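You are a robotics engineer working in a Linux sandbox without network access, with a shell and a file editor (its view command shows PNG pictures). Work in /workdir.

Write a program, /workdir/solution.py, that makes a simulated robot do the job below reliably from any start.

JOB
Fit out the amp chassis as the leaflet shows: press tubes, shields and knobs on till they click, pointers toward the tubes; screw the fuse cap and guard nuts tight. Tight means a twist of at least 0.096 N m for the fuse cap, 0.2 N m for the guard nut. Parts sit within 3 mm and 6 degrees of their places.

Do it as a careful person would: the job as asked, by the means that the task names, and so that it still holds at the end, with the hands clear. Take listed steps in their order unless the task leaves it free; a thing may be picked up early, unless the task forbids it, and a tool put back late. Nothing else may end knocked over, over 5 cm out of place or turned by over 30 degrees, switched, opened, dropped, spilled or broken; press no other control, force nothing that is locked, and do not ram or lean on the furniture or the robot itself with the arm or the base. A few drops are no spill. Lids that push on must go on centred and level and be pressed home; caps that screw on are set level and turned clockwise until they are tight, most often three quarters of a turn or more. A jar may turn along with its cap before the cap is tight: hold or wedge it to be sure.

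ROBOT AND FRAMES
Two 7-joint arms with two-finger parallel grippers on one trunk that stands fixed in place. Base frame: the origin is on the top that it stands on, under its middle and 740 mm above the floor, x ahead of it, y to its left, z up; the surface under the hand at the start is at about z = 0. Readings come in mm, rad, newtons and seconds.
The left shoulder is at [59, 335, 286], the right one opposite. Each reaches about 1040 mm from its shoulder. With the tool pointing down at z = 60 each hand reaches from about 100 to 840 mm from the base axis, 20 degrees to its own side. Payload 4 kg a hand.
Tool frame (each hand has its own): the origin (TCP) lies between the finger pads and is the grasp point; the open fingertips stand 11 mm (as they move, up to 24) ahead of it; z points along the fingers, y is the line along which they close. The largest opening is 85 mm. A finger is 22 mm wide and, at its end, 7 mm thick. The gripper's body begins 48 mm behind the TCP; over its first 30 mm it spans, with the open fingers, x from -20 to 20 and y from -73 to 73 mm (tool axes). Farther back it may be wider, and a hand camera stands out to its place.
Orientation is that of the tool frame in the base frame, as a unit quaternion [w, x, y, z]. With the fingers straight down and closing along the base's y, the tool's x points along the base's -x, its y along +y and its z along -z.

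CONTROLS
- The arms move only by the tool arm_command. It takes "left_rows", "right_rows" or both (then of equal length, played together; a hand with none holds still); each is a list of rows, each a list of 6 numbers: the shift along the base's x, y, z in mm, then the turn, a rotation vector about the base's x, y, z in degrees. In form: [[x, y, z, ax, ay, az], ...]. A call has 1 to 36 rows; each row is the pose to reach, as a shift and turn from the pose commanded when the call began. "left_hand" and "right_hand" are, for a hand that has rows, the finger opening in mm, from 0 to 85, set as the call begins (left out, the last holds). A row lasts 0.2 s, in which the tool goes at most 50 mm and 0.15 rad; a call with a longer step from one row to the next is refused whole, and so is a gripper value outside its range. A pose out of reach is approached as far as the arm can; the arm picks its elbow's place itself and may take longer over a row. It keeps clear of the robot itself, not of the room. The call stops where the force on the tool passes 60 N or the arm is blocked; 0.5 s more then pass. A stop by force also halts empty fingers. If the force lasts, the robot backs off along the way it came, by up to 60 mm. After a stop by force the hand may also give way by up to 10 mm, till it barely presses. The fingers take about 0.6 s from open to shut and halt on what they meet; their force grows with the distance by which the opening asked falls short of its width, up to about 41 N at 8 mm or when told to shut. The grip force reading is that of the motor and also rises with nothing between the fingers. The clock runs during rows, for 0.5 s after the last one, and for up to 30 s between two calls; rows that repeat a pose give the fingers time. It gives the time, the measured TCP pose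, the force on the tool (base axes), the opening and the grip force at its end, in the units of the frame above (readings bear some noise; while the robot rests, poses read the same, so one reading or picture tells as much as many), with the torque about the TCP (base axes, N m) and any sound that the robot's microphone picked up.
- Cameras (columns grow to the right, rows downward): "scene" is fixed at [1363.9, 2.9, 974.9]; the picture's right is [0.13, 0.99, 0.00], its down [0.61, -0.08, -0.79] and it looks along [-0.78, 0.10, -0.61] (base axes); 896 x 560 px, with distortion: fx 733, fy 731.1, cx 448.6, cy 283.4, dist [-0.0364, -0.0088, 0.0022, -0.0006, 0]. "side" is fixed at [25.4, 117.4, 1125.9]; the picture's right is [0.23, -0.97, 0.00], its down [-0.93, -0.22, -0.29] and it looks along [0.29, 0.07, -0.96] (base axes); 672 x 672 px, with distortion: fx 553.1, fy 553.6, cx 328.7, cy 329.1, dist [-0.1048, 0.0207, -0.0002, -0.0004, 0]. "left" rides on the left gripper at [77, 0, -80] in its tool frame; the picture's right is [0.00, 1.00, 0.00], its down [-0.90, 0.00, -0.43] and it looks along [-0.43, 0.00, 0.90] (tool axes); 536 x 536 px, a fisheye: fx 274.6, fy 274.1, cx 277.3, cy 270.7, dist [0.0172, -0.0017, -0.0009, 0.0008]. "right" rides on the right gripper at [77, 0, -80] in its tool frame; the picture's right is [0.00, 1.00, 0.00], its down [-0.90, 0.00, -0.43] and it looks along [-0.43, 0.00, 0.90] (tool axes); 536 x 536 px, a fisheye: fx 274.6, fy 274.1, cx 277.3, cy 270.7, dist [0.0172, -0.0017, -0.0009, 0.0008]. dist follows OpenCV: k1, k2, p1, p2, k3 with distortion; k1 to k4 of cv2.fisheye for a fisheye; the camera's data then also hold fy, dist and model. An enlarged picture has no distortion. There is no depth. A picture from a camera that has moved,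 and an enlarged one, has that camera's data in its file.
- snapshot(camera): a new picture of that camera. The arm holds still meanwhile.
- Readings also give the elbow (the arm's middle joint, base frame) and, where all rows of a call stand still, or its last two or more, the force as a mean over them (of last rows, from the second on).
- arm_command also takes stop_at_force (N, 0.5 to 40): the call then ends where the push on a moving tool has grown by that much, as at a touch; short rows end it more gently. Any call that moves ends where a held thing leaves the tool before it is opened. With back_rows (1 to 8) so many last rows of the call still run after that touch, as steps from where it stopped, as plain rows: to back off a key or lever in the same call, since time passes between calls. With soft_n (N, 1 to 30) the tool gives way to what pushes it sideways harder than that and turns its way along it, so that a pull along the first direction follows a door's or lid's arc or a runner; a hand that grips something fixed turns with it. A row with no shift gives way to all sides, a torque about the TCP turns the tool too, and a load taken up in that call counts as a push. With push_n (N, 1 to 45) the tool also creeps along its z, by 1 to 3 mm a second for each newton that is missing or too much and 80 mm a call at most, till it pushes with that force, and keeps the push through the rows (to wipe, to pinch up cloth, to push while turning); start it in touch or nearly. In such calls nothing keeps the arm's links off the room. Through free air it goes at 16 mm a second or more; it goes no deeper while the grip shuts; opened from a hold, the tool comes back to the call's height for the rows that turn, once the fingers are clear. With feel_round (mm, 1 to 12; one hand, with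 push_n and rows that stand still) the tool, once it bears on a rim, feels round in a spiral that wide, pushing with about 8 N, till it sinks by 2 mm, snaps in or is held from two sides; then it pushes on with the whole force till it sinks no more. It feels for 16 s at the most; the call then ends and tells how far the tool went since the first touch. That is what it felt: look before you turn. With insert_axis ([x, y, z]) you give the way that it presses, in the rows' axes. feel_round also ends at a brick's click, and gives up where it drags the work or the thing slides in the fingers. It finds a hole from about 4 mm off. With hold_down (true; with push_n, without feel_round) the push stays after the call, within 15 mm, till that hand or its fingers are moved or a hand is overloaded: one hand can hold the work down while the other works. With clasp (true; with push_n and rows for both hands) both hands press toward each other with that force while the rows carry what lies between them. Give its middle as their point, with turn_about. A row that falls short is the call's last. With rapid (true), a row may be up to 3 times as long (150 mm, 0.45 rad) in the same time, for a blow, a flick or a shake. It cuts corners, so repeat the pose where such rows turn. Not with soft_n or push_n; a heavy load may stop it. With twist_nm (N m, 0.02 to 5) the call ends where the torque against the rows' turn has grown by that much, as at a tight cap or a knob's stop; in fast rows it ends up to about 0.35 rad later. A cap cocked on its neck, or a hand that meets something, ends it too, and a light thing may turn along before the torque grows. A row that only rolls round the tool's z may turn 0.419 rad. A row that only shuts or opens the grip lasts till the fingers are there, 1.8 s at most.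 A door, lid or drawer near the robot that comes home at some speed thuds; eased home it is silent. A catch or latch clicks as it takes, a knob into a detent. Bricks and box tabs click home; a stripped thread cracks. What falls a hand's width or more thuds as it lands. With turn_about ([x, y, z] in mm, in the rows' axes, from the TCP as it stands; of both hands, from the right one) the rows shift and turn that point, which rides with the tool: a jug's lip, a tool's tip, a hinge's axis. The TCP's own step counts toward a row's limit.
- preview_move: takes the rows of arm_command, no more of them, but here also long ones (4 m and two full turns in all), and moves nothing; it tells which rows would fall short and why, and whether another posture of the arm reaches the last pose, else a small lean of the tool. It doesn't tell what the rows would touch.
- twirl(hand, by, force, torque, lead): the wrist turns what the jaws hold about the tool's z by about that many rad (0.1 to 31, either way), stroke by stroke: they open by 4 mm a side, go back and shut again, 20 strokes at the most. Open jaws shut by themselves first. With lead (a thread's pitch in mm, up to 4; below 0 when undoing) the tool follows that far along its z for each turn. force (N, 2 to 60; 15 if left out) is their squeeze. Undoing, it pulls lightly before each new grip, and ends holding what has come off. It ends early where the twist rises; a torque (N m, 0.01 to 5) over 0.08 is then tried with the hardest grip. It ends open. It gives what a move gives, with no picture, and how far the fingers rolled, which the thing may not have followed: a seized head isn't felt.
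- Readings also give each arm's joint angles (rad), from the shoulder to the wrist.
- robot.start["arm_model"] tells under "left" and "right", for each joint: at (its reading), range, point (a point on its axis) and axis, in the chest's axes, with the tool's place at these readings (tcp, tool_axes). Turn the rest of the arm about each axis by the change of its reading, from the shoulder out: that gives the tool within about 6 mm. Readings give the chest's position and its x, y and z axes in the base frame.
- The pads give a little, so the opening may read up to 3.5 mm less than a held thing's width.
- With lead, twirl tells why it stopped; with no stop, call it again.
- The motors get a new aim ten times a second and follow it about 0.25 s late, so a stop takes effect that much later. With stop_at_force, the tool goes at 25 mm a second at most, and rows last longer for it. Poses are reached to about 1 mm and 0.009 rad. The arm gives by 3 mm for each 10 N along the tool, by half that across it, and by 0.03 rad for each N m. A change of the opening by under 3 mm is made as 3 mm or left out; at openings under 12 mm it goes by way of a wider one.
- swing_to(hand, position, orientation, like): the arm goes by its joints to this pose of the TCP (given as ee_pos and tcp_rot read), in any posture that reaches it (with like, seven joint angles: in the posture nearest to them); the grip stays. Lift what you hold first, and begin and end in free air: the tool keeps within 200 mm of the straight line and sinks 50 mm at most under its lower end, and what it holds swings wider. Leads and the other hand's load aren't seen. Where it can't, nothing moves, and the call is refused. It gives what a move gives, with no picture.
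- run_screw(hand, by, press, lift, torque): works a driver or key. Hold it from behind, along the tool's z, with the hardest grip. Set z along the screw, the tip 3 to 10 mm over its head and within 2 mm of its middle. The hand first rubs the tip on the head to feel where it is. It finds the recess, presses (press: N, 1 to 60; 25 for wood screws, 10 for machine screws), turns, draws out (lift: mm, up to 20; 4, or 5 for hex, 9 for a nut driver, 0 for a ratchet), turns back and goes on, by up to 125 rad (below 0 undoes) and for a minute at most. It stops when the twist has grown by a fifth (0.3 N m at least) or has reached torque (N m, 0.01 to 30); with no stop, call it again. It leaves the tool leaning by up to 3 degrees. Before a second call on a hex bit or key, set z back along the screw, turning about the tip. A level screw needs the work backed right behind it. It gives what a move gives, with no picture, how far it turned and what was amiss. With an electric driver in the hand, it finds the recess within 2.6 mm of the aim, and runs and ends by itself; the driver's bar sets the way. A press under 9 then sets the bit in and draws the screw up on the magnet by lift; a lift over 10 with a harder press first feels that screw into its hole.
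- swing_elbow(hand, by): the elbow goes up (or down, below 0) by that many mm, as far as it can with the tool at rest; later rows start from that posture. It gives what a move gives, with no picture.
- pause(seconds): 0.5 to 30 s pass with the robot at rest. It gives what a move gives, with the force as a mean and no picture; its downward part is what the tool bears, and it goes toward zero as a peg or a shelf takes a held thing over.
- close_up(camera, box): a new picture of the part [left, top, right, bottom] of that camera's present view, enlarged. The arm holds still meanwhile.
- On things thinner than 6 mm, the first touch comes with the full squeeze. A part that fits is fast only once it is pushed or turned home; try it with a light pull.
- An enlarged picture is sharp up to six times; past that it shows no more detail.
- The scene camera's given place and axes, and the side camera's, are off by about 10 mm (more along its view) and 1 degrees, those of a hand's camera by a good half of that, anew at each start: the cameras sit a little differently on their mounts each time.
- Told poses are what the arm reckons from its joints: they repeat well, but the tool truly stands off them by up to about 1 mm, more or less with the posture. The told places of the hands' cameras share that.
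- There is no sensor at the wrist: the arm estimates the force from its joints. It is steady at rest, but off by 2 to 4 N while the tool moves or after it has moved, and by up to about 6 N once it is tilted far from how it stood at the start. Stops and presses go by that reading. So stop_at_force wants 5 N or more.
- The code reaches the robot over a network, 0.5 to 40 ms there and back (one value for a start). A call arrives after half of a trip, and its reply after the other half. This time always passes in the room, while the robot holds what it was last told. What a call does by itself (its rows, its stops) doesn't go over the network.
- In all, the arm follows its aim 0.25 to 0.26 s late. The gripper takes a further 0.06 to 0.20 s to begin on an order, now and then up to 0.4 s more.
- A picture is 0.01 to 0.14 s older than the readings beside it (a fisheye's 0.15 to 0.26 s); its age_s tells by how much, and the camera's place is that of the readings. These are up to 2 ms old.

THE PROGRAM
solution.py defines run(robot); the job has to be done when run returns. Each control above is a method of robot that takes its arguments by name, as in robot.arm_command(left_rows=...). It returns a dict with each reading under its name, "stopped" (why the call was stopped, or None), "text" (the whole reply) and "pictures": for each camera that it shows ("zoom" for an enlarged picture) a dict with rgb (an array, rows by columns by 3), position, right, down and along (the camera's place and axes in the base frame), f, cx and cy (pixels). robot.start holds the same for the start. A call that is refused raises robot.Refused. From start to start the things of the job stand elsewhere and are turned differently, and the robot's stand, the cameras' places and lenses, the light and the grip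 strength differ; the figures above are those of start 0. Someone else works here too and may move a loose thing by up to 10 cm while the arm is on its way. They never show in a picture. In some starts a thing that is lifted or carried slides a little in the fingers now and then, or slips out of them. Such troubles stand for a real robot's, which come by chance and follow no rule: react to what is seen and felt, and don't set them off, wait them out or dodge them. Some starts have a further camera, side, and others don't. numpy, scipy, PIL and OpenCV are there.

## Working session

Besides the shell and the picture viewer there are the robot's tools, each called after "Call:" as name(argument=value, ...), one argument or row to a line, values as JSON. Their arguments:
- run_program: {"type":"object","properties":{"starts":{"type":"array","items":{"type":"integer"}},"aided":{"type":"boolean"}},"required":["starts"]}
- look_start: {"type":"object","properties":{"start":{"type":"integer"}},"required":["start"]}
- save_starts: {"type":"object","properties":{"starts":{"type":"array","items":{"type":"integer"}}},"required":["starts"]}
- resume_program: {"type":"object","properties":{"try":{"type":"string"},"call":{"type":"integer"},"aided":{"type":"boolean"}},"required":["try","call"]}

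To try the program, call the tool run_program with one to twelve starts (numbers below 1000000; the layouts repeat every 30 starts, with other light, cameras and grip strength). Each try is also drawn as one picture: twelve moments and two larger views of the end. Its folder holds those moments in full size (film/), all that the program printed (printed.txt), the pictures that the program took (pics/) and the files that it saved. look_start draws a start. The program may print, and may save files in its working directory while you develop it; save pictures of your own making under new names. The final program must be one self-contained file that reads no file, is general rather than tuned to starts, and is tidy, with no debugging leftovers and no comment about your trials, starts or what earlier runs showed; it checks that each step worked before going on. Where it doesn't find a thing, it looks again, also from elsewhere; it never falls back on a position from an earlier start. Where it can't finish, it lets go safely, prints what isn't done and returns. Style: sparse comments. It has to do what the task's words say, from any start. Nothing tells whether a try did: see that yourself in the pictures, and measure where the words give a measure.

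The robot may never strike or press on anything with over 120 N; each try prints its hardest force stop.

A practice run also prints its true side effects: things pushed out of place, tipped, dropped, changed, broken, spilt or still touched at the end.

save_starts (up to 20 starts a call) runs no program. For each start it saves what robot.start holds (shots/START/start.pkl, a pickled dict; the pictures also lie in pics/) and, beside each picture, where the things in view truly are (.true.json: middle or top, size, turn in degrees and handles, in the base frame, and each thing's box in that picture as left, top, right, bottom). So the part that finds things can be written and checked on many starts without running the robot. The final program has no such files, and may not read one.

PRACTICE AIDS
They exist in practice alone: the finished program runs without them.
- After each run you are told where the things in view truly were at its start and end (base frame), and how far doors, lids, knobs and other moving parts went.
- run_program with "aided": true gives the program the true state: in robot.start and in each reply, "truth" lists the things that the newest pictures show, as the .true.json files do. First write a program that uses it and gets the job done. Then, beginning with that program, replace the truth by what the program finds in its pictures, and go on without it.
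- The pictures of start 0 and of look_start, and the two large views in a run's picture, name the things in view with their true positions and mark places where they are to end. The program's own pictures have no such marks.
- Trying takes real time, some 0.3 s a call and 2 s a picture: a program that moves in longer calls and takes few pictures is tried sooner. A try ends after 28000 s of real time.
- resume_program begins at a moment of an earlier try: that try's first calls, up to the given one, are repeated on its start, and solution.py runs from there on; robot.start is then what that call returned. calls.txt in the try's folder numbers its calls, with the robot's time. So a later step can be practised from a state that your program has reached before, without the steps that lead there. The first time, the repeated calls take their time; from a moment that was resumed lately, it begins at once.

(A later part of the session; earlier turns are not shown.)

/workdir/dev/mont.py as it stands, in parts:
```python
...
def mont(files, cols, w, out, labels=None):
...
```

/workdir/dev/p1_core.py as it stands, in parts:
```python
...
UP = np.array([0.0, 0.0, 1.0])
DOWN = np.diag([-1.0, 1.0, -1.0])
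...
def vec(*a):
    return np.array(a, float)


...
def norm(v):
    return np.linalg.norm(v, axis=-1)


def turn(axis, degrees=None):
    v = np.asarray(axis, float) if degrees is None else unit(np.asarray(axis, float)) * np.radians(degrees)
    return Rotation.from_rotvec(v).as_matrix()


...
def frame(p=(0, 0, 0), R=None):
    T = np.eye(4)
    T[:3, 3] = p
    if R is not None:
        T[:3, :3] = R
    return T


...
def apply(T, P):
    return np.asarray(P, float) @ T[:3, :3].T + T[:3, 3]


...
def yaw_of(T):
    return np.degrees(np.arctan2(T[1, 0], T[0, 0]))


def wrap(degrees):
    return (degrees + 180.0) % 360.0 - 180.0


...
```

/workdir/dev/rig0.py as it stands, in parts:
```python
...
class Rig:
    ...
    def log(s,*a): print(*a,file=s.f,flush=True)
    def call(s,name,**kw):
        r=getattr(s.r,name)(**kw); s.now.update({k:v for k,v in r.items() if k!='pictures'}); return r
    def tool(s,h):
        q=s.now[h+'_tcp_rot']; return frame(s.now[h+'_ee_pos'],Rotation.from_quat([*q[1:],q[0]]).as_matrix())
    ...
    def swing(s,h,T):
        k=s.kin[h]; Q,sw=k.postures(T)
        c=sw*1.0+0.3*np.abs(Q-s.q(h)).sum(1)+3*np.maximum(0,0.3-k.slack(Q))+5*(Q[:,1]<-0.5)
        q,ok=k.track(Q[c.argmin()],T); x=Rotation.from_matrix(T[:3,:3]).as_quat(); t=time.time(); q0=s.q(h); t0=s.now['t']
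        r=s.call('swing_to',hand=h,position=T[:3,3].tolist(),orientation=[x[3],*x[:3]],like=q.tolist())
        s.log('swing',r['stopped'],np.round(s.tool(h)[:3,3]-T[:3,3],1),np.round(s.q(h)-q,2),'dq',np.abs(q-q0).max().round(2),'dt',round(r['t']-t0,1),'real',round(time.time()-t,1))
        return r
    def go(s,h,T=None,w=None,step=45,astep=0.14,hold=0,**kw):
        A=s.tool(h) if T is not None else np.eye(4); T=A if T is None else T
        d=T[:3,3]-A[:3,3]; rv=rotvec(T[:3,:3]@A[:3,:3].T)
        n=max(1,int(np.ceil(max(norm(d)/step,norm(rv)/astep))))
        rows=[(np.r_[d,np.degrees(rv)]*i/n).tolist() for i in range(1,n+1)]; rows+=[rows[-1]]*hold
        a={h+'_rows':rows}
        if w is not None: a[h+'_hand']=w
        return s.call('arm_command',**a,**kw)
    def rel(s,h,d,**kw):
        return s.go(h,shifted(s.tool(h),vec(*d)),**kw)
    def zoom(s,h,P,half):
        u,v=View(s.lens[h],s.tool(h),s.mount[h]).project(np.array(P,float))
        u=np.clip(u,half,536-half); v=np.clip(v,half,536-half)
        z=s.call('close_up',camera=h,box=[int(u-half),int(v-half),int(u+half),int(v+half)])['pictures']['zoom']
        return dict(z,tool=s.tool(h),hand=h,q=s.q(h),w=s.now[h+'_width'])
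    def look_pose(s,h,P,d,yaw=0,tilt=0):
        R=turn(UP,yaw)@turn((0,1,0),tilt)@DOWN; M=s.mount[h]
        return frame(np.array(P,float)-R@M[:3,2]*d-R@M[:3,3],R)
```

View /workdir/view/m1.png

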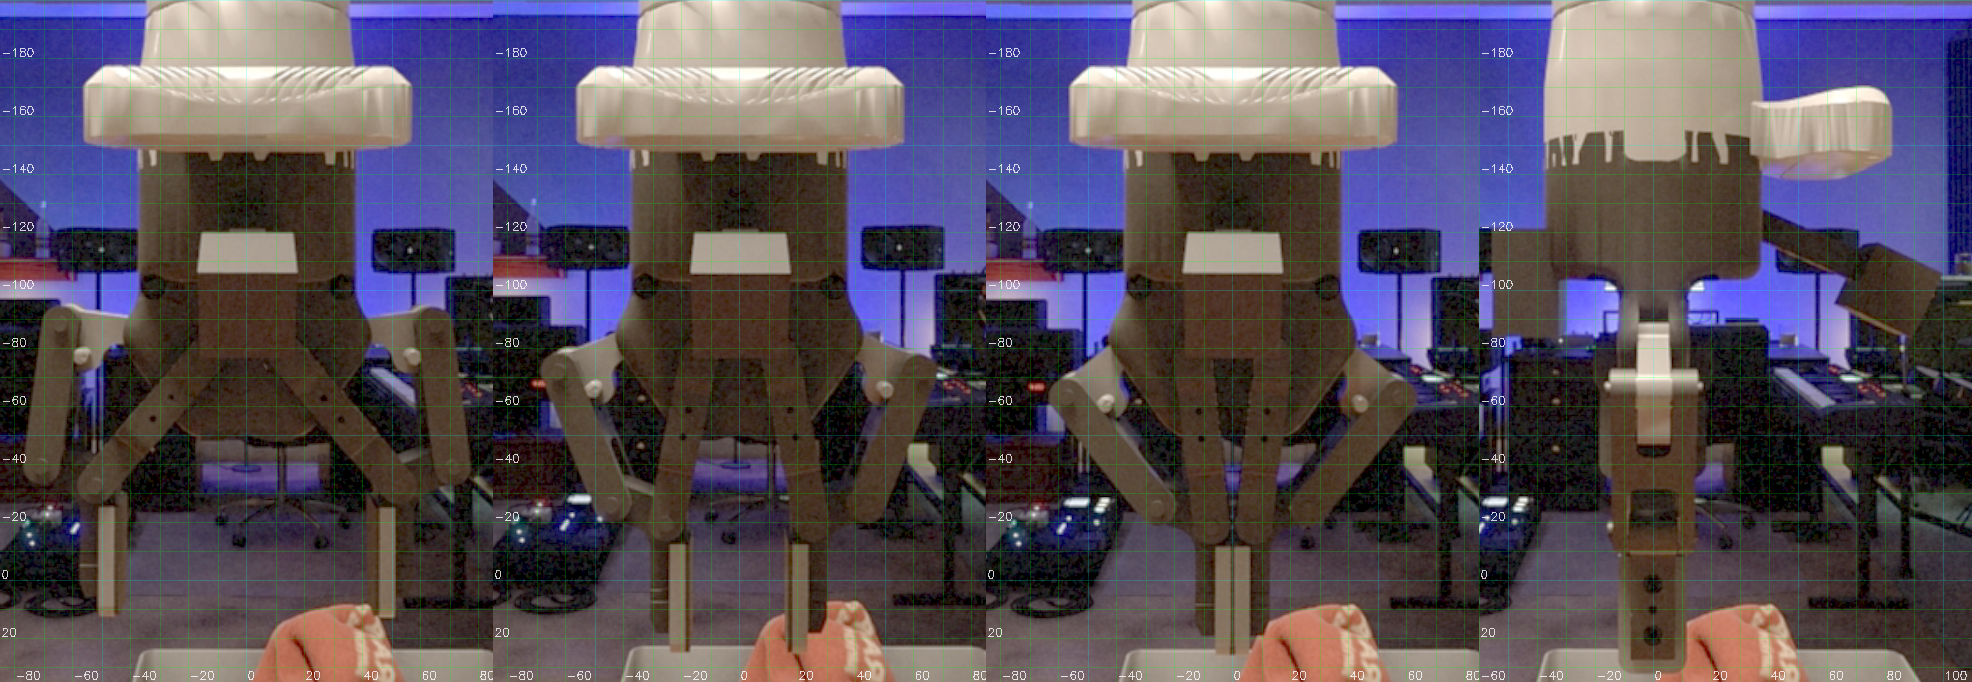

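View /workdir/view/m2.png

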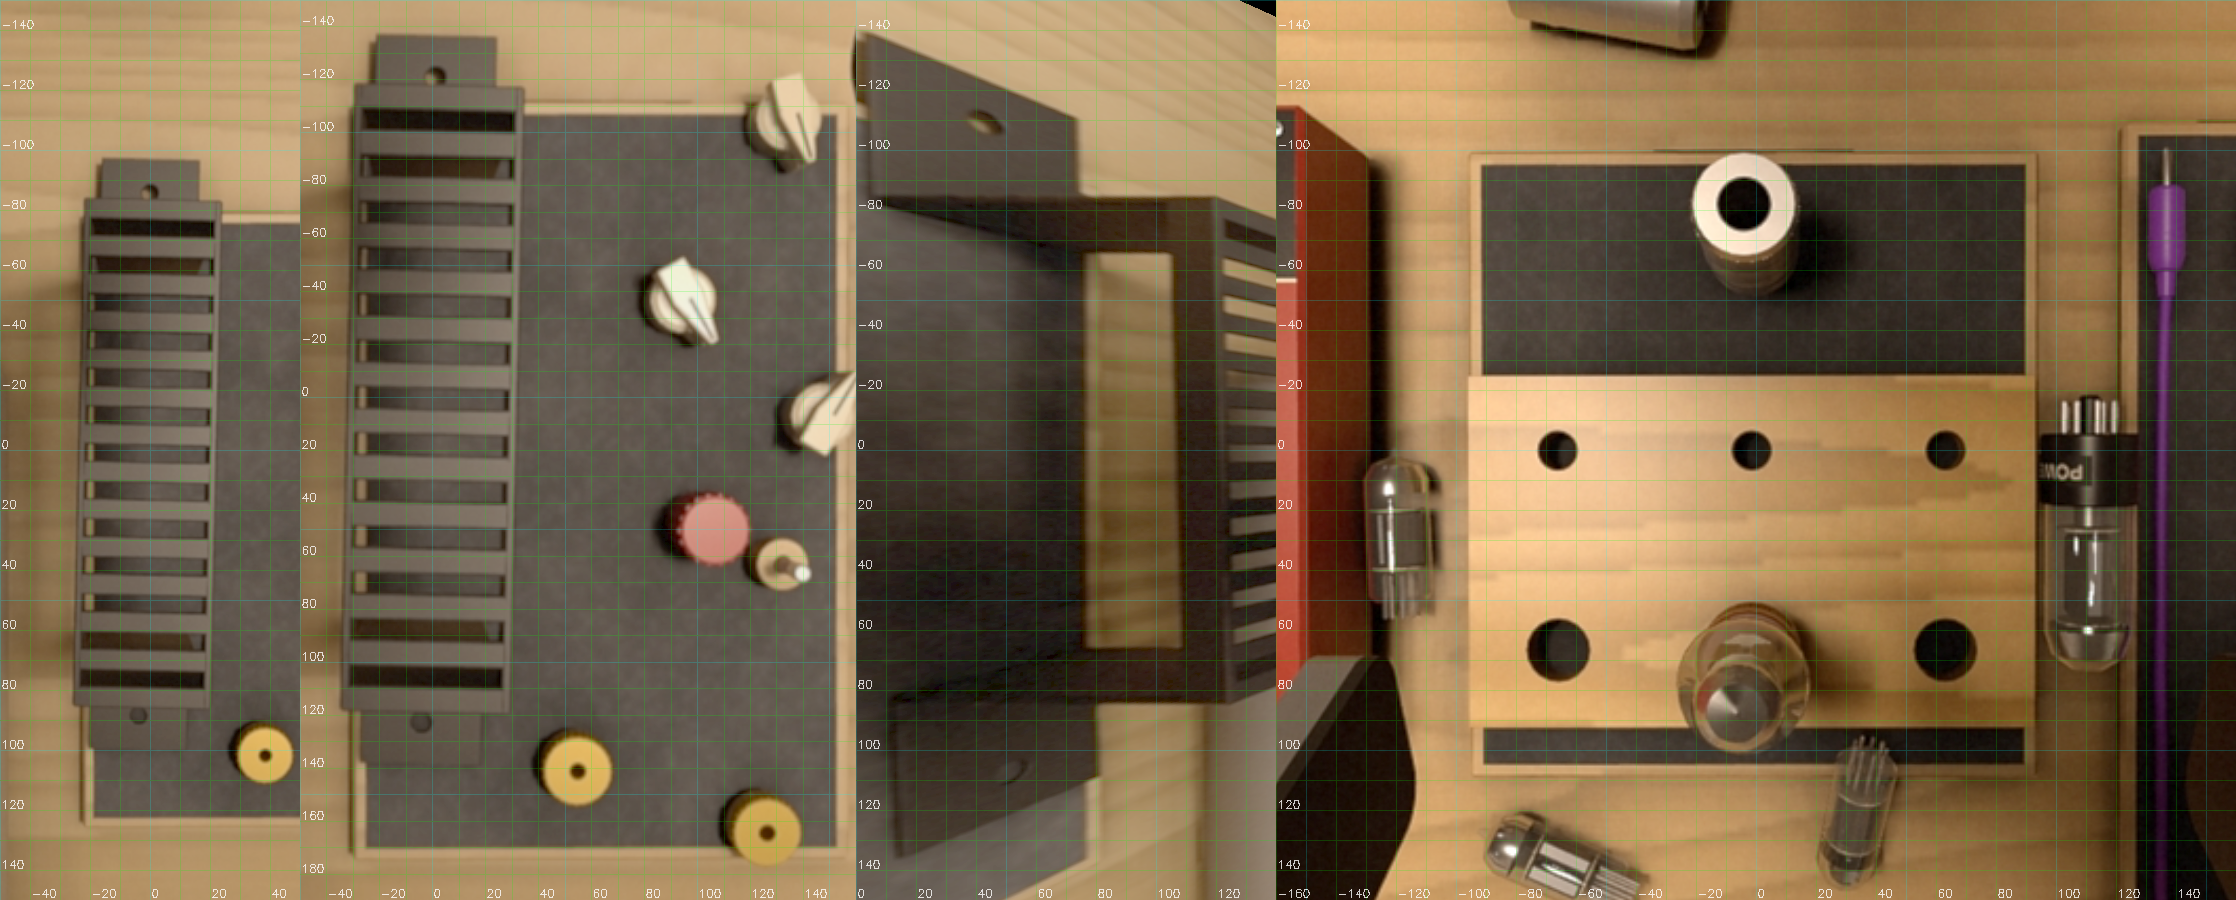

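```bash
cd /workdir
cat dev/p1_core.py dev/p2_cam.py dev/rig0.py > solution.py; cat >> solution.py <<'E'
def run(robot):
    b=Rig(robot); pics=[]
    bias={'left':vec(.25,-.95,.27),'right':vec(.7,.2,-.5)}
    def st(h,tag,r=None):
        n=b.now; b.log(tag,np.round(b.tool(h)[:3,3]+bias[h],1),'F',n[h+'_force'],'M',n[h+'_ft_torque'],'w',n[h+'_width'],n[h+'_gripper_force'],n['stopped'],[l for l in n['text'].split('\n') if not l.startswith(('left','right','chest','t:'))])
    def to(h,p,yaw,**kw): return b.go(h,frame(vec(*p)-bias[h],turn(UP,yaw)@DOWN),**kw)
    def tr(name,near):
        r=b.call('snapshot',camera='side'); T=[t for t in r['truth'] if t['name']==name]
        b.log('truth',name,[(t['centre'],t['yaw'],t['tilt']) for t in T if norm(vec(*t['centre'][:2])-near)<40])
    def profile(h,n,step,fmax=45):
        for i in range(n):
            b.call('arm_command',**{h+'_rows':[[0,0,-step,0,0,0]]*2}); st(h,' step')
            if b.now[h+'_force'][2]>fmax or b.now['stopped']: break
    def side(P,tag,h='right',yaw=90):
        pics.append(dict(b.zoom(h,P,60),tag=tag))
    def job(h,name,src,zg,w,dst,ztouch,yaw,yaw2,n,step):
        b.log('=====',name)
        to(h,(*src,230),yaw,w=w); to(h,(*src,zg),yaw,hold=1); b.go(h,w=0,hold=4); st(h,'grip'); to(h,(*src,230),yaw); st(h,'lift')
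        pics.append(dict(b.zoom(h,apply(b.tool(h),(0,0,30)),90),tag=name))
        to(h,(*dst,230),yaw2); to(h,(*dst,ztouch+10),yaw2,hold=1); st(h,'above')
        side((*dst,90),name)
        b.rel(h,(0,0,-40),step=2,stop_at_force=6); st(h,'touch')
        profile(h,n,step); b.call('arm_command',**{h+'_rows':[[0,0,0,0,0,0]]}); 
        b.rel(h,(0,0,0),w=w,hold=3); st(h,'open'); b.rel(h,(0,0,70)); tr(name,vec(*dst)); side((*dst,90),name)
    ch=vec(*robot.start['truth'][0]['centre'][:2]); 
    b.swing('right',b.look_pose('right',(*(ch+(20,100)),90),300,90,-35))
    b.swing('left',frame((*(ch+(60,330)),260),turn(UP,-90)@DOWN))
    if robot.start['left_ee_pos'][1]>555:
        job('left','rectifier tube',(392,415),85,55,ch+(59,10),85+57,-90,-90,22,1)
        job('left','tube shield',(255,415),72,50,ch+(-15,165),72+62,-90,-90,25,1)
    else:
        job('left','preamp tube',(325,480),76,40,ch+(-15,165),76+55,-90,-90,22,1)
        job('left','preamp tube',(325,415),76,40,ch+(-15+2.5,105),76+55,-90,-70,22,1)
    pickle.dump(pics,open('pics.pkl','wb'))
E
```

```text
(no output)
```

Call:
run_program(
  starts=[0,25],
  aided=true,
)

```text
start 0: the program ran to its end; ended at 97 s after 77 calls; force stops 0; side effects: none; picture: runs/007_start0/film.png
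truly, at the start (base frame, mm): amp chassis middle [325.0, 70.0, 66.0], turned -90.0 degrees; tube guard middle [334.0, -336.0, 66.0], turned 179.0 degrees; fuse middle [395.0, -205.0, 24.0], turned -90.0 degrees; rectifier tube middle [392.0, 415.0, 62.0], turned -90.0 degrees; power tube middle [353.0, 530.0, 16.0], turned 84.0 degrees; power tube middle [561.0, 459.0, 16.0], turned -36.0 degrees; guard nut middle [494.0, -211.0, 15.0], turned 113.0 degrees; guard nut middle [471.0, -281.0, 15.0], turned -170.0 degrees; preamp tube middle [470.0, 346.0, 10.0], turned -24.0 degrees; preamp tube middle [452.0, 450.0, 15.0], turned -72.0 degrees; preamp tube middle [353.0, 291.0, 10.0], turned -88.0 degrees; tube shield middle [110.0, 495.0, 16.0], turned 150.0 degrees; tube shield middle [255.0, 415.0, 39.0], turned -90.0 degrees; tube shield middle [167.0, 367.0, 16.0], turned 79.0 degrees; fuse cap middle [381.0, -233.0, 20.0], turned -90.0 degrees; pointer knob middle [232.0, -202.0, 19.0], turned -73.0 degrees
truly, at the end (base frame, mm): amp chassis middle [325.0, 70.0, 66.0], turned -90.0 degrees; tube guard middle [334.0, -336.0, 66.0], turned 179.0 degrees; fuse middle [395.0, -205.0, 24.0], turned -90.0 degrees; rectifier tube middle [383.0, 80.0, 107.0], turned -90.0 degrees; power tube middle [353.0, 530.0, 16.0], turned 84.0 degrees; power tube middle [561.0, 459.0, 16.0], turned -36.0 degrees; guard nut middle [494.0, -211.0, 15.0], turned 113.0 degrees; guard nut middle [471.0, -281.0, 15.0], turned -170.0 degrees; preamp tube middle [470.0, 346.0, 10.0], turned -24.0 degrees; preamp tube middle [452.0, 450.0, 15.0], turned -72.0 degrees; preamp tube middle [353.0, 291.0, 10.0], turned -88.0 degrees; tube shield middle [110.0, 495.0, 16.0], turned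 150.0 degrees; tube shield middle [309.0, 235.0, 87.0], turned -89.0 degrees; tube shield middle [167.0, 367.0, 16.0], turned 79.0 degrees; fuse cap middle [381.0, -233.0, 20.0], turned -90.0 degrees; pointer knob middle [232.0, -202.0, 19.0], turned -73.0 degrees

start 25: the program ran to its end; ended at 88 s after 74 calls; force stops 0; side effects: none; picture: runs/007_start25/film.png
truly, at the start (base frame, mm): amp chassis middle [325.0, 70.0, 66.0], turned -90.0 degrees; tube guard middle [369.0, -343.0, 66.0], turned -1.0 degrees; fuse middle [401.0, -216.0, 24.0], turned -91.0 degrees; rectifier tube middle [510.0, 403.0, 17.0], turned 171.0 degrees; power tube middle [433.0, 503.0, 24.0], turned -170.0 degrees; power tube middle [413.0, 297.0, 51.0], turned 77.0 degrees; guard nut middle [467.0, -165.0, 7.0], turned -61.0 degrees; guard nut middle [514.0, -179.0, 8.0], turned 26.0 degrees; preamp tube middle [325.0, 480.0, 47.0], turned -90.0 degrees; preamp tube middle [325.0, 415.0, 47.0], turned -90.0 degrees; preamp tube middle [325.0, 350.0, 47.0], turned -90.0 degrees; tube shield middle [278.0, 512.0, 24.0], turned 4.0 degrees; tube shield middle [207.0, 416.0, 21.0], turned -119.0 degrees; tube shield middle [227.0, 337.0, 24.0], turned 76.0 degrees; fuse cap middle [452.0, -263.0, 20.0], turned 77.0 degrees; pointer knob middle [194.0, -244.0, 11.0], turned 132.0 degrees
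truly, at the end (base frame, mm): amp chassis middle [325.0, 70.0, 66.0], turned -90.0 degrees; tube guard middle [369.0, -343.0, 66.0], turned -1.0 degrees; fuse middle [401.0, -216.0, 24.0], turned -91.0 degrees; rectifier tube middle [510.0, 403.0, 17.0], turned 171.0 degrees; power tube middle [431.0, 503.0, 24.0], turned -171.0 degrees; power tube middle [413.0, 297.0, 51.0], turned 77.0 degrees; guard nut middle [467.0, -165.0, 7.0], turned -61.0 degrees; guard nut middle [514.0, -179.0, 8.0], turned 26.0 degrees; preamp tube middle [309.0, 235.0, 85.0], turned -90.0 degrees; preamp tube middle [309.0, 175.0, 85.0], turned -69.0 degrees; preamp tube middle [325.0, 350.0, 47.0], turned -90.0 degrees; tube shield middle [277.0, 512.0, 24.0], turned 5.0 degrees; tube shield middle [206.0, 416.0, 21.0], turned -119.0 degrees; tube shield middle [226.0, 336.0, 24.0], turned 76.0 degrees; fuse cap middle [452.0, -263.0, 20.0], turned 77.0 degrees; pointer knob middle [194.0, -244.0, 11.0], turned 132.0 degrees
```

```bash
cd /workdir; for d in $(ls -d runs/* | tail -2); do cat $d/log.txt | tr -d ',' ; done; python3 - <<E
import sys,glob; sys.path.insert(0,'dev')
import pickle; from mont import mont
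L=sum([pickle.load(open(d+'/pics.pkl','rb')) for d in sorted(glob.glob('runs/*'))[-2:]],[])
mont([l['rgb'][...,::-1].copy() for l in L],6,320,'view/m1.png',list(range(26)))
E
```

```text
swing None [ 0.  -0.1  0.4] [ 0.    0.    0.01  0.   -0.01 -0.    0.01] dq 2.21 dt 8.1 real 7.6
swing None [0.1 0.2 0.2] [ 0.07 -0.    0.08 -0.   -0.01  0.    0.02] dq 1.05 dt 3.7 real 3.9
===== rectifier tube
grip [392.4 414.8  84.8] F [-0.6 0.1 -0.2] M [-0.08 0.07 0.3] w 37.6 40.0 None []
lift [391.8 415.4 230.5] F [1.9 0.3 0.4] M [-0.05 0.18 0.16] w 37.6 40.2 None []
above [383.6  79.  152.4] F [1.2 -0.1 1.1] M [-0.03 0.3 0.16] w 37.6 40.3 None []
touch [384.2  80.  132.2] F [1.8 1.5 0.2] M [-0.2 0.36 0.07] w 37.6 40.3 stopped in row 13 (left hand): the force on the tool changed by as much as was asked (hand on the other arm); the commanded pose now lies on the row's line as far along as the tool got ["stopped in row 13 (left hand): the force on the tool changed by as much as was asked (hand on the other arm); the commanded pose now lies on the row's line as far along as the tool got"]
 step [384.2  79.8 131.7] F [1.6 2.5 1.9] M [-0.35 0.36 0.08] w 37.6 39.6 None []
 step [384.   79.8 131.4] F [0.8 3.3 2.3] M [-0.45 0.28 0.06] w 37.6 40.5 None []
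 step [384.2  79.8 131.4] F [0.3 3.5 4.4] M [-0.44 0.29 0.06] w 37.6 39.8 None []
 step [384.2  79.8 131.3] F [-0.2 3.9 6.6] M [-0.44 0.32 0.05] w 37.6 40.1 None []
 step [384.2  79.6 131.2] F [-0.6 4.3 8.8] M [-0.44 0.34 0.05] w 37.6 40.4 None []
 step [384.2  79.6 131.2] F [-0.7 4.3 8.8] M [-0.46 0.34 0.06] w 37.6 39.8 None []
 step [384.2  79.4 131.2] F [-1.1 4.7 11.0] M [-0.46 0.36 0.05] w 37.6 40.3 None []
 step [384.2  79.  131.1] F [-1.6 5.1 13.1] M [-0.46 0.4 0.05] w 37.6 40.4 None []
 step [383.6  80.  130. ] F [-3.2 7.1 14.4] M [-0.7 0.21 0.11] w 37.6 40.1 None ['heard: snap']
 step [383.6  80.  130. ] F [-2.3 6.6 16.2] M [-0.7 0.29 0.09] w 37.6 39.9 None []
 step [383.6  80.  130. ] F [-4.5 7.4 18.9] M [-0.71 0.28 0.11] w 37.6 40.5 None []
 step [383.6  80.  130. ] F [-3.2 7.5 20.6] M [-0.7 0.33 0.1] w 37.6 40.4 None []
 step [383.6  80.  129.9] F [-5.4 8.2 23.3] M [-0.71 0.32 0.12] w 37.6 41.0 None []
 step [383.6  80.  129.9] F [-4.1 8.3 24.8] M [-0.7 0.38 0.11] w 37.6 41.0 None []
 step [383.6  80.  129.9] F [-4.5 8.8 27.1] M [-0.7 0.39 0.11] w 37.6 41.2 None []
 step [383.6  80.  129.9] F [-4.9 9.1 29.2] M [-0.7 0.42 0.11] w 37.6 40.7 None []
 step [383.6  80.  129.9] F [-5.4 9.6 31.4] M [-0.71 0.43 0.1] w 37.6 40.7 None []
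 step [383.6  80.  129.9] F [-5.9 10.0 33.7] M [-0.7 0.43 0.11] w 37.6 41.0 None []
 step [383.6  80.  129.9] F [-6.2 10.4 35.8] M [-0.69 0.47 0.11] w 37.6 40.3 None []
 step [383.6  80.  129.9] F [-6.7 10.9 37.9] M [-0.71 0.49 0.11] w 37.6 40.5 None []
 step [383.6  80.  129.9] F [-7.2 11.2 40.0] M [-0.7 0.5 0.13] w 37.6 41.3 None []
 step [383.6  80.  129.9] F [-7.7 11.7 42.2] M [-0.69 0.51 0.12] w 37.6 41.2 None []
open [383.4  80.1 130. ] F [0.2 2.1 1.2] M [-0.35 0.06 0.11] w 55.3 0.1 None []
truth rectifier tube [([383.0 80.0 107.0] -90.0 0)]
===== tube shield
grip [255.4 415.6  72.4] F [-0.1 -0.3 0.5] M [0.14 0.06 0.01] w 31.6 40.9 None []
lift [255.4 414.  229.5] F [1.0 -0.5 -0.3] M [0.15 0.28 0.05] w 31.6 41.0 None []
above [309.6 234.2 143.8] F [2.6 -0.1 1.8] M [0.02 0.38 0.16] w 31.6 40.0 None []
touch [309.8 234.4 135. ] F [1.1 1.8 1.0] M [-0.16 0.16 0.32] w 31.6 40.4 stopped in row 7 (left hand): the force on the tool changed by as much as was asked; the commanded pose now lies on the row's line as far along as the tool got ["stopped in row 7 (left hand): the force on the tool changed by as much as was asked; the commanded pose now lies on the row's line as far along as the tool got"]
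 step [310.  234.6 133.5] F [1.5 2.4 0.7] M [-0.23 0.24 0.34] w 31.6 40.4 None []
 step [309.6 234.2 132.8] F [0.5 4.2 1.0] M [-0.12 0.19 0.35] w 31.6 41.1 None []
 step [309.6 234.4 131.5] F [1.1 3.2 0.3] M [-0.2 0.24 0.4] w 31.6 40.2 None []
 step [310.  234.4 131.1] F [1.0 1.9 0.2] M [-0.14 0.25 0.37] w 31.6 40.4 None []
 step [310.  234.2 129.9] F [1.9 1.1 1.4] M [-0.07 0.33 0.37] w 31.6 40.4 None []
 step [309.8 234.2 128.7] F [2.1 1.0 0.5] M [-0.03 0.35 0.37] w 31.6 40.4 None []
 step [309.8 234.6 127.6] F [2.1 1.6 1.0] M [-0.14 0.34 0.36] w 31.6 40.2 None []
 step [309.8 234.2 126.9] F [1.3 1.0 0.6] M [-0.07 0.23 0.33] w 31.6 41.1 None []
 step [309.6 234.4 125.6] F [1.5 1.1 0.4] M [-0.09 0.27 0.34] w 31.6 41.0 None []
 step [309.6 234.4 124.1] F [1.4 1.4 0.5] M [-0.15 0.25 0.36] w 31.6 40.7 None []
 step [309.6 234.4 123.2] F [0.7 1.0 0.0] M [-0.08 0.15 0.34] w 31.6 40.9 None []
 step [309.6 234.4 123.2] F [0.8 1.2 0.1] M [-0.09 0.16 0.34] w 31.6 40.6 None []
 step [309.6 234.6 122.3] F [0.7 1.2 0.2] M [-0.16 0.12 0.31] w 31.6 40.9 None []
 step [309.8 234.4 120.7] F [1.0 0.7 0.3] M [-0.07 0.18 0.29] w 31.6 40.3 None []
 step [309.6 234.4 120.3] F [0.9 0.1 0.5] M [0.0 0.16 0.31] w 31.6 40.3 None []
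 step [309.6 234.4 120.2] F [0.6 0.2 2.4] M [-0.02 0.18 0.3] w 31.6 40.5 None []
 step [309.8 234.6 120.1] F [0.1 0.3 5.1] M [-0.03 0.19 0.31] w 31.6 40.7 None []
 step [309.8 234.6 120. ] F [-0.5 0.5 7.8] M [-0.07 0.22 0.31] w 31.6 40.5 None []
 step [309.8 234.4 120. ] F [-0.9 2.2 10.4] M [-0.01 0.28 0.29] w 31.6 40.6 None []
 step [309.8 234.8 120. ] F [-1.6 1.0 13.4] M [-0.09 0.28 0.29] w 31.6 40.3 None []
 step [309.8 234.6 119.9] F [-2.0 2.7 16.3] M [-0.05 0.32 0.28] w 31.6 40.8 None []
 step [310.  234.6 119.9] F [-2.6 2.7 19.0] M [-0.02 0.35 0.29] w 31.6 40.7 None []
 step [310.  234.6 119.8] F [-3.2 2.7 21.6] M [-0.03 0.35 0.29] w 31.6 40.6 None []
 step [310.2 234.8 119.4] F [-3.5 2.6 23.9] M [-0.03 0.39 0.29] w 31.6 40.4 None []
 step [310.2 234.8 119.4] F [-3.4 2.6 23.8] M [-0.03 0.39 0.29] w 31.6 40.8 None []
open [310.  234.8 119.9] F [1.2 1.1 1.4] M [-0.18 0.19 0.21] w 50.3 0.0 None []
truth tube shield [([309.0 235.0 87.0] -89.0 0)]
swing None [ 0.4 -0.1  0. ] [-0.01  0.   -0.01 -0.   -0.   -0.    0.  ] dq 2.24 dt 8.1 real 7.5
swing None [ 0.  -0.2  0.1] [ 0.    0.    0.   -0.    0.    0.   -0.01] dq 1.43 dt 4.8 real 5.1
===== preamp tube
grip [325.  480.4  75.8] F [-1.5 -0.8 2.3] M [-0.12 -0.16 0.1] w 20.9 44.5 None []
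lift [324.6 479.4 230.6] F [1.3 -1.1 -0.4] M [0.03 0.07 0.21] w 20.9 44.6 None []
above [309.6 235.  141.4] F [1.5 -2.7 1.0] M [0.17 0.47 -0.1] w 20.9 45.0 None []
touch [310.  235.2 115.1] F [1.2 -1.0 3.0] M [-0.07 0.24 0.06] w 20.9 44.5 stopped in row 15 (left hand): the force on the tool changed by as much as was asked; the commanded pose now lies on the row's line as far along as the tool got ["stopped in row 15 (left hand): the force on the tool changed by as much as was asked; the commanded pose now lies on the row's line as far along as the tool got"]
 step [310. 235. 115.] F [1.0 -1.1 5.4] M [-0.06 0.27 0.05] w 20.9 44.9 None []
 step [310.2 235.  114.9] F [0.4 -0.8 8.2] M [-0.06 0.3 0.05] w 20.9 44.8 None []
 step [310.2 234.8 114.9] F [-0.2 -0.4 11.0] M [-0.08 0.33 0.05] w 20.9 45.3 None []
 step [310.2 234.8 114.9] F [-0.7 -0.3 14.0] M [-0.05 0.36 0.04] w 20.9 45.0 None []
 step [310.2 234.8 114.8] F [-1.1 0.0 16.7] M [-0.03 0.38 0.05] w 20.9 44.3 None []
 step [310.4 234.8 114.8] F [-1.6 0.3 19.6] M [-0.04 0.37 0.05] w 20.9 45.2 None []
 step [310.4 234.8 114.7] F [-2.0 0.6 22.4] M [-0.04 0.4 0.05] w 20.9 44.7 None []
 step [310.4 234.6 114.8] F [-2.5 0.8 25.2] M [-0.01 0.41 0.05] w 20.9 44.8 None []
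 step [310.  235.  113.8] F [-3.5 1.7 26.6] M [-0.04 0.37 0.04] w 20.9 45.5 None ['heard: snap']
 step [310.  235.  113.8] F [-3.0 0.9 28.2] M [0.02 0.45 0.04] w 20.9 44.6 None []
 step [310.  235.  113.7] F [-3.2 1.1 31.2] M [0.02 0.47 0.03] w 20.9 44.6 None []
 step [310.  235.  113.7] F [-4.0 1.4 34.1] M [0.03 0.44 0.02] w 20.9 44.8 None []
 step [310.  235.  113.6] F [-4.4 1.8 36.5] M [0.02 0.43 0.03] w 20.9 44.6 None []
 step [310.  235.  113.6] F [-4.4 1.7 36.5] M [0.03 0.45 0.05] w 20.9 44.3 None []
 step [309.8 235.  112.6] F [-4.8 2.1 38.3] M [0.0 0.46 0.01] w 20.9 44.6 None []
 step [309.6 234.8 111.9] F [-4.7 2.5 38.9] M [-0.02 0.45 0.02] w 20.9 44.6 None []
 step [310.  235.  110.6] F [-4.9 2.9 39.3] M [-0.08 0.38 0.04] w 20.9 44.4 None []
 step [310.  234.8 110.5] F [-4.8 3.3 40.0] M [-0.08 0.39 0.04] w 20.9 44.9 None []
 step [309.8 234.6 109.5] F [-4.7 3.1 40.8] M [-0.02 0.36 0.0] w 20.9 44.7 None []
 step [309.6 234.4 108.9] F [-4.7 3.4 41.5] M [-0.03 0.37 0.04] w 20.9 44.8 None []
 step [309.8 234.6 107.9] F [-4.7 3.6 42.0] M [-0.02 0.39 0.0] w 20.9 45.2 None []
 step [309.6 234.4 106.5] F [-4.9 3.1 42.2] M [0.05 0.36 -0.01] w 20.9 44.5 None []
open [309.2 233.6 106.3] F [1.1 0.2 2.2] M [-0.2 0.19 -0.02] w 40.5 0.0 None []
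truth preamp tube [([309.0 235.0 85.0] -90.0 0)]
===== preamp tube
grip [324.8 414.4  76. ] F [2.2 0.1 1.0] M [-0.07 0.35 0.12] w 20.9 44.4 None []
lift [325.2 414.8 230.2] F [1.5 -0.3 -0.5] M [-0.09 0.36 -0.05] w 20.9 45.2 None []
above [312.  174.6 140.9] F [0.7 -0.8 -0.4] M [-0.08 0.23 -0.1] w 20.9 44.9 None []
touch [311.8 174.4 124.2] F [0.7 1.0 0.8] M [-0.28 0.17 -0.06] w 20.9 44.5 stopped in row 11 (left hand): the force on the tool changed by as much as was asked; the commanded pose now lies on the row's line as far along as the tool got ["stopped in row 11 (left hand): the force on the tool changed by as much as was asked; the commanded pose now lies on the row's line as far along as the tool got"]
 step [311.8 174.2 124.3] F [-1.1 2.1 4.2] M [-0.25 0.22 -0.04] w 20.9 44.0 None []
 step [310.8 174.5 122.5] F [-1.3 0.1 3.1] M [-0.14 0.35 -0.01] w 20.9 44.6 None []
 step [310.8 174.5 122.4] F [-2.4 -0.4 4.6] M [-0.18 0.36 0.0] w 20.9 44.9 None []
 step [310.4 174.5 120.4] F [-1.7 -0.7 1.1] M [-0.19 0.52 0.0] w 20.9 44.4 None []
 step [310.6 174.2 119. ] F [-2.2 0.4 1.8] M [-0.22 0.53 0.01] w 20.9 44.7 None []
 step [310.4 174.2 117.5] F [-2.0 0.0 1.5] M [-0.14 0.57 -0.05] w 20.9 44.2 None []
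 step [310.4 174.2 117. ] F [-2.0 0.0 1.6] M [-0.13 0.59 -0.04] w 20.9 44.8 None []
 step [310.6 174.4 115.7] F [-2.5 0.1 1.7] M [-0.18 0.45 -0.04] w 20.9 44.5 None []
 step [310.6 174.4 115.3] F [-2.8 0.3 2.5] M [-0.17 0.43 -0.03] w 20.9 44.8 None []
 step [310.6 174.4 115.2] F [-3.3 0.5 5.6] M [-0.15 0.45 -0.03] w 20.9 44.7 None []
 step [310.4 174.2 115. ] F [-2.8 0.1 7.8] M [-0.16 0.41 -0.04] w 20.9 45.0 None []
 step [310.6 174.2 114.9] F [-3.9 1.4 10.9] M [-0.16 0.51 -0.04] w 20.9 45.1 None []
 step [309.6 174.6 114.2] F [-5.5 0.5 10.4] M [-0.16 0.34 -0.1] w 20.9 44.5 None ['heard: snap']
 step [309.6 174.5 114.2] F [-5.5 1.2 12.5] M [-0.05 0.3 -0.1] w 20.9 44.4 None []
 step [309.6 174.4 114.2] F [-5.9 1.6 15.2] M [-0.02 0.33 -0.09] w 20.9 45.2 None []
 step [309.6 174.4 114.2] F [-6.2 1.7 18.0] M [0.04 0.36 -0.08] w 20.9 45.0 None []
 step [309.6 174.4 114.2] F [-6.6 2.1 20.5] M [0.02 0.4 -0.07] w 20.9 44.5 None []
 step [309.6 174.4 114.2] F [-6.8 2.4 23.5] M [0.04 0.45 -0.07] w 20.9 45.0 None []
 step [309.6 174.4 114.2] F [-7.1 2.8 26.0] M [0.03 0.48 -0.08] w 20.9 44.7 None []
 step [309.6 174.4 114.2] F [-7.6 3.1 28.8] M [0.03 0.51 -0.08] w 20.9 45.0 None []
 step [309.6 174.4 114.1] F [-8.0 3.5 31.4] M [0.03 0.53 -0.08] w 20.9 45.1 None []
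 step [309.8 174.4 114. ] F [-8.3 3.9 33.9] M [0.01 0.54 -0.07] w 20.9 44.8 None []
open [309.6 174.4 113.9] F [0.9 0.4 0.9] M [-0.2 0.24 -0.01] w 40.5 0.0 None []
truth preamp tube [([309.0 175.0 85.0] -69.0 0)]
```

View /workdir/view/m1.png

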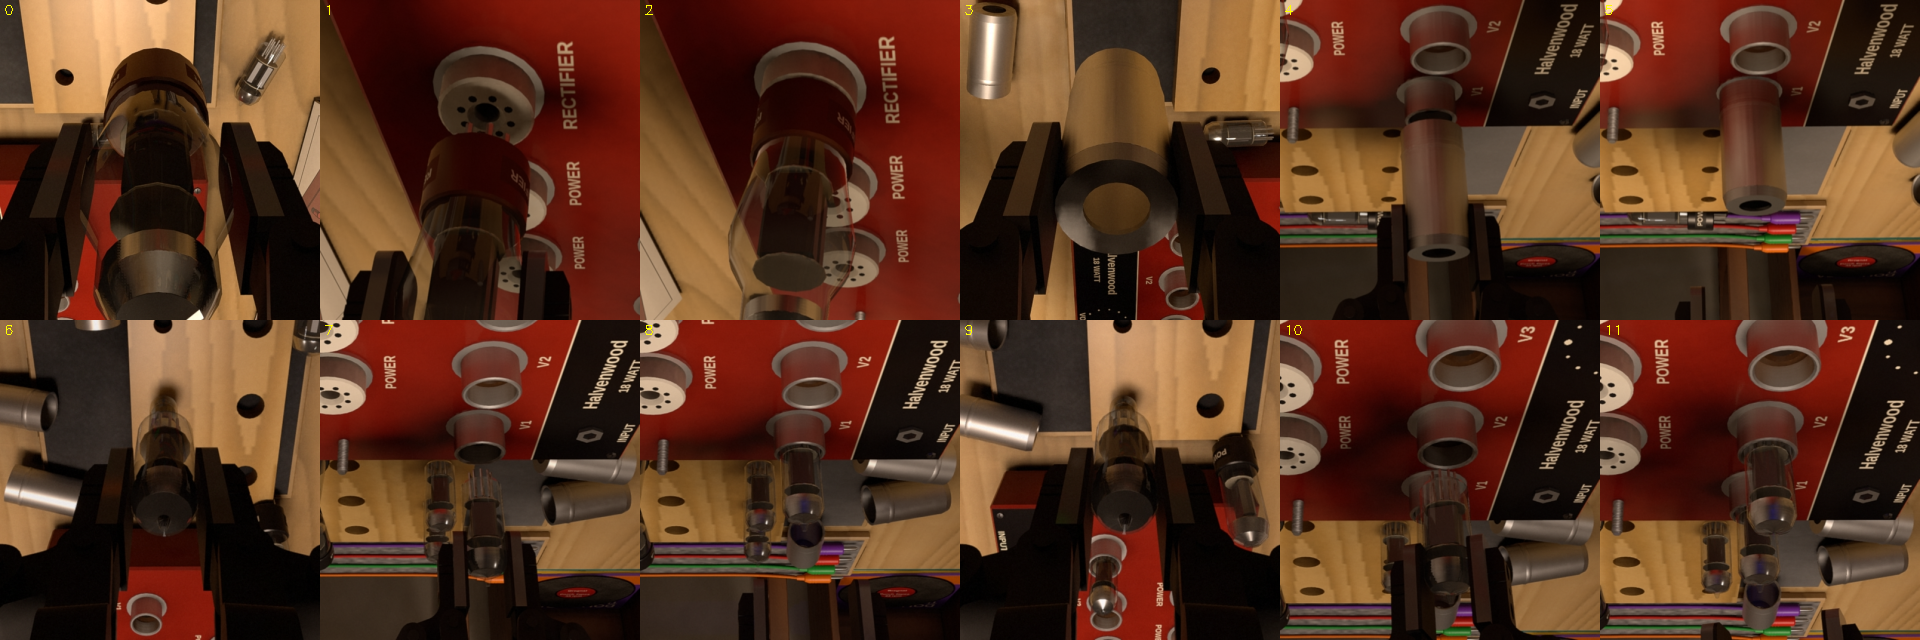

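```bash
cd /workdir
cat > dev/exp_common.py <<'E'
class Exp(Rig):
    bias={'left':vec(.25,-.95,.27),'right':vec(.7,.2,-.5)}
    pics=[]
    def st(b,h,tag):
        n=b.now; T=b.tool(h); b.log(tag,np.round(T[:3,3]+b.bias[h],1),round(wrap(yaw_of(T)-180)),'F',n[h+'_force'],'Mz',n[h+'_ft_torque'][2],'w',n[h+'_width'],round(n['t']),[l[:150] for l in n['text'].split('\n') if not l.startswith(('left','right','chest','t:'))] or '')
    def to(b,h,p,yaw,**kw): return b.go(h,frame(vec(*p)-b.bias[h],turn(UP,yaw)@DOWN),**kw)
    def tr(b,name,near):
        r=b.call('snapshot',camera='side'); T=[t for t in r['truth'] if t['name']==name]
        b.log('truth',name,[(t['centre'],t['yaw'],t['tilt']) for t in T if norm(vec(*t['centre'][:2])-near)<40])
    def profile(b,h,n,step,fmax=45):
        for i in range(n):
            b.call('arm_command',**{h+'_rows':[[0,0,-step,0,0,0]]*2}); b.st(h,' step')
            if b.now[h+'_force'][2]>fmax or b.now['stopped'] or 'heard' in b.now['text']: break
    def side(b,P,h='left',half=50): b.pics.append(b.zoom(h,P,half))
    def save(b): pickle.dump(b.pics,open('pics.pkl','wb'))
E
python3 - <<'E'
import json
for s in (0,30,60): print(json.load(open(f'/workdir/runs/005_start{s}/pics/000_right.json'))['f'])
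E
cat dev/p1_core.py dev/p2_cam.py dev/rig0.py dev/exp_common.py > solution.py; cat >> solution.py <<'E'
def run(robot):
    b=Exp(robot); h='right'; ch=vec(324.5,70)
    which=[__import__('json').load(open(f'/workdir/runs/005_start{s}/pics/000_right.json'))['f'] for s in(0,30,60)].index(robot.start['pictures']['right']['f'])
    def carry(name,src,zg,w,dst,zs,yaw,yaw2,hi=230):
        b.log('=====',name)
        b.to(h,(*src,hi),yaw,w=w); b.to(h,(*src,zg),yaw,hold=1); b.go(h,w=0,hold=4); b.st(h,'grip'); b.to(h,(*src,hi),yaw)
        b.side(apply(b.tool(h),(0,0,20)),h,60)
        b.to(h,(*dst,hi),yaw2); b.to(h,(*dst,zs),yaw2,hold=1); b.st(h,'above')
        b.rel(h,(0,0,-40),step=2,stop_at_force=6); b.st(h,'touch')
    def leave(name,w,dst):
        b.go(h,w=w,hold=3); b.rel(h,(0,0,70)); b.tr(name,dst); b.side((*dst,65),h,60)
    def strokes(n,a0,a1,w,push):
        for i in range(n):
            b.call('arm_command',right_rows=[[0,0,0,0,0,(a1-a0)*k/6] for k in range(1,7)],push_n=push,twist_nm=0.3); b.st(h,' turn')
            if b.now['stopped']: break
            T=b.tool(h); b.go(h,w=w,hold=2); b.to(h,T[:3,3]+b.bias[h],a0,astep=.3); b.go(h,w=0,hold=3)
    b.swing(h,frame((330,-250,260),turn(UP,-90)@DOWN))
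    if which==0:
        carry('guard',(334,-336),130,70,ch+(59,62),130+45+26,-1,-91+1,280); leave('tube guard',70,ch+(59,62))
        b.rel(h,(0,0,40))
        carry('nut',(494,-211),36,40,ch+(59,184),36+66+6,-90,-90,260)
        b.to(h,b.tool(h)[:3,3]+b.bias[h],-90)
        strokes(14,-90+25,-90-25,35,5); leave('guard nut',35,ch+(59,184))
    if which==1:
        carry('fuse',(395,-205),54,25,ch+(-71,-160),54+66+6,-90,-90); b.profile(h,3,1,10); leave('fuse',25,ch+(-71,-160))
        carry('cap',(381,-233),38,40,ch+(-71,-160),38+72+6,-90,-90)
        strokes(10,-90+45,-90-45,35,5); leave('fuse cap',35,ch+(-71,-160))
        carry('nut',(494,-211),36,40,ch+(59,184),36+66+6,-90,-90,260)
        b.call('twirl',hand=h,by=20,force=20,torque=0.25,lead=1); b.st(h,'twirl'); leave('guard nut',35,ch+(59,184))
    if which==2:
        for src,py,dst,dy in (((232,-202),17,(-77,50),0),((299,-241),30,(-77,-15),15)):
            src=vec(*src)-2*vec(np.cos(np.radians(py)),np.sin(np.radians(py)))
            carry('knob',src,35,40,ch+dst,35+62+6,py-180,-180+dy); b.profile(h,16,1.5,40); leave('pointer knob',40,ch+dst)
    b.save()
E
cat > dev/show.sh <<'E'
#!/bin/bash
# show logs and pictures of the last N run folders
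cd /workdir; for d in $(ls -d runs/* | tail -$1); do echo "## $d"; grep -v ^swing $d/log.txt | tr -d ',' ; done; python3 - <<F
import sys,glob,os; sys.path.insert(0,'dev')
import pickle; from mont import mont
L=sum([pickle.load(open(d+'/pics.pkl','rb')) for d in sorted(glob.glob('runs/*'))[-$1:] if os.path.exists(d+'/pics.pkl')],[])
if L: mont([l['rgb'][...,::-1].copy() for l in L],7,270,'view/m1.png',list(range(99)))
F
E
chmod +x dev/show.sh
```

```text
274.6
274.6
274.6
```

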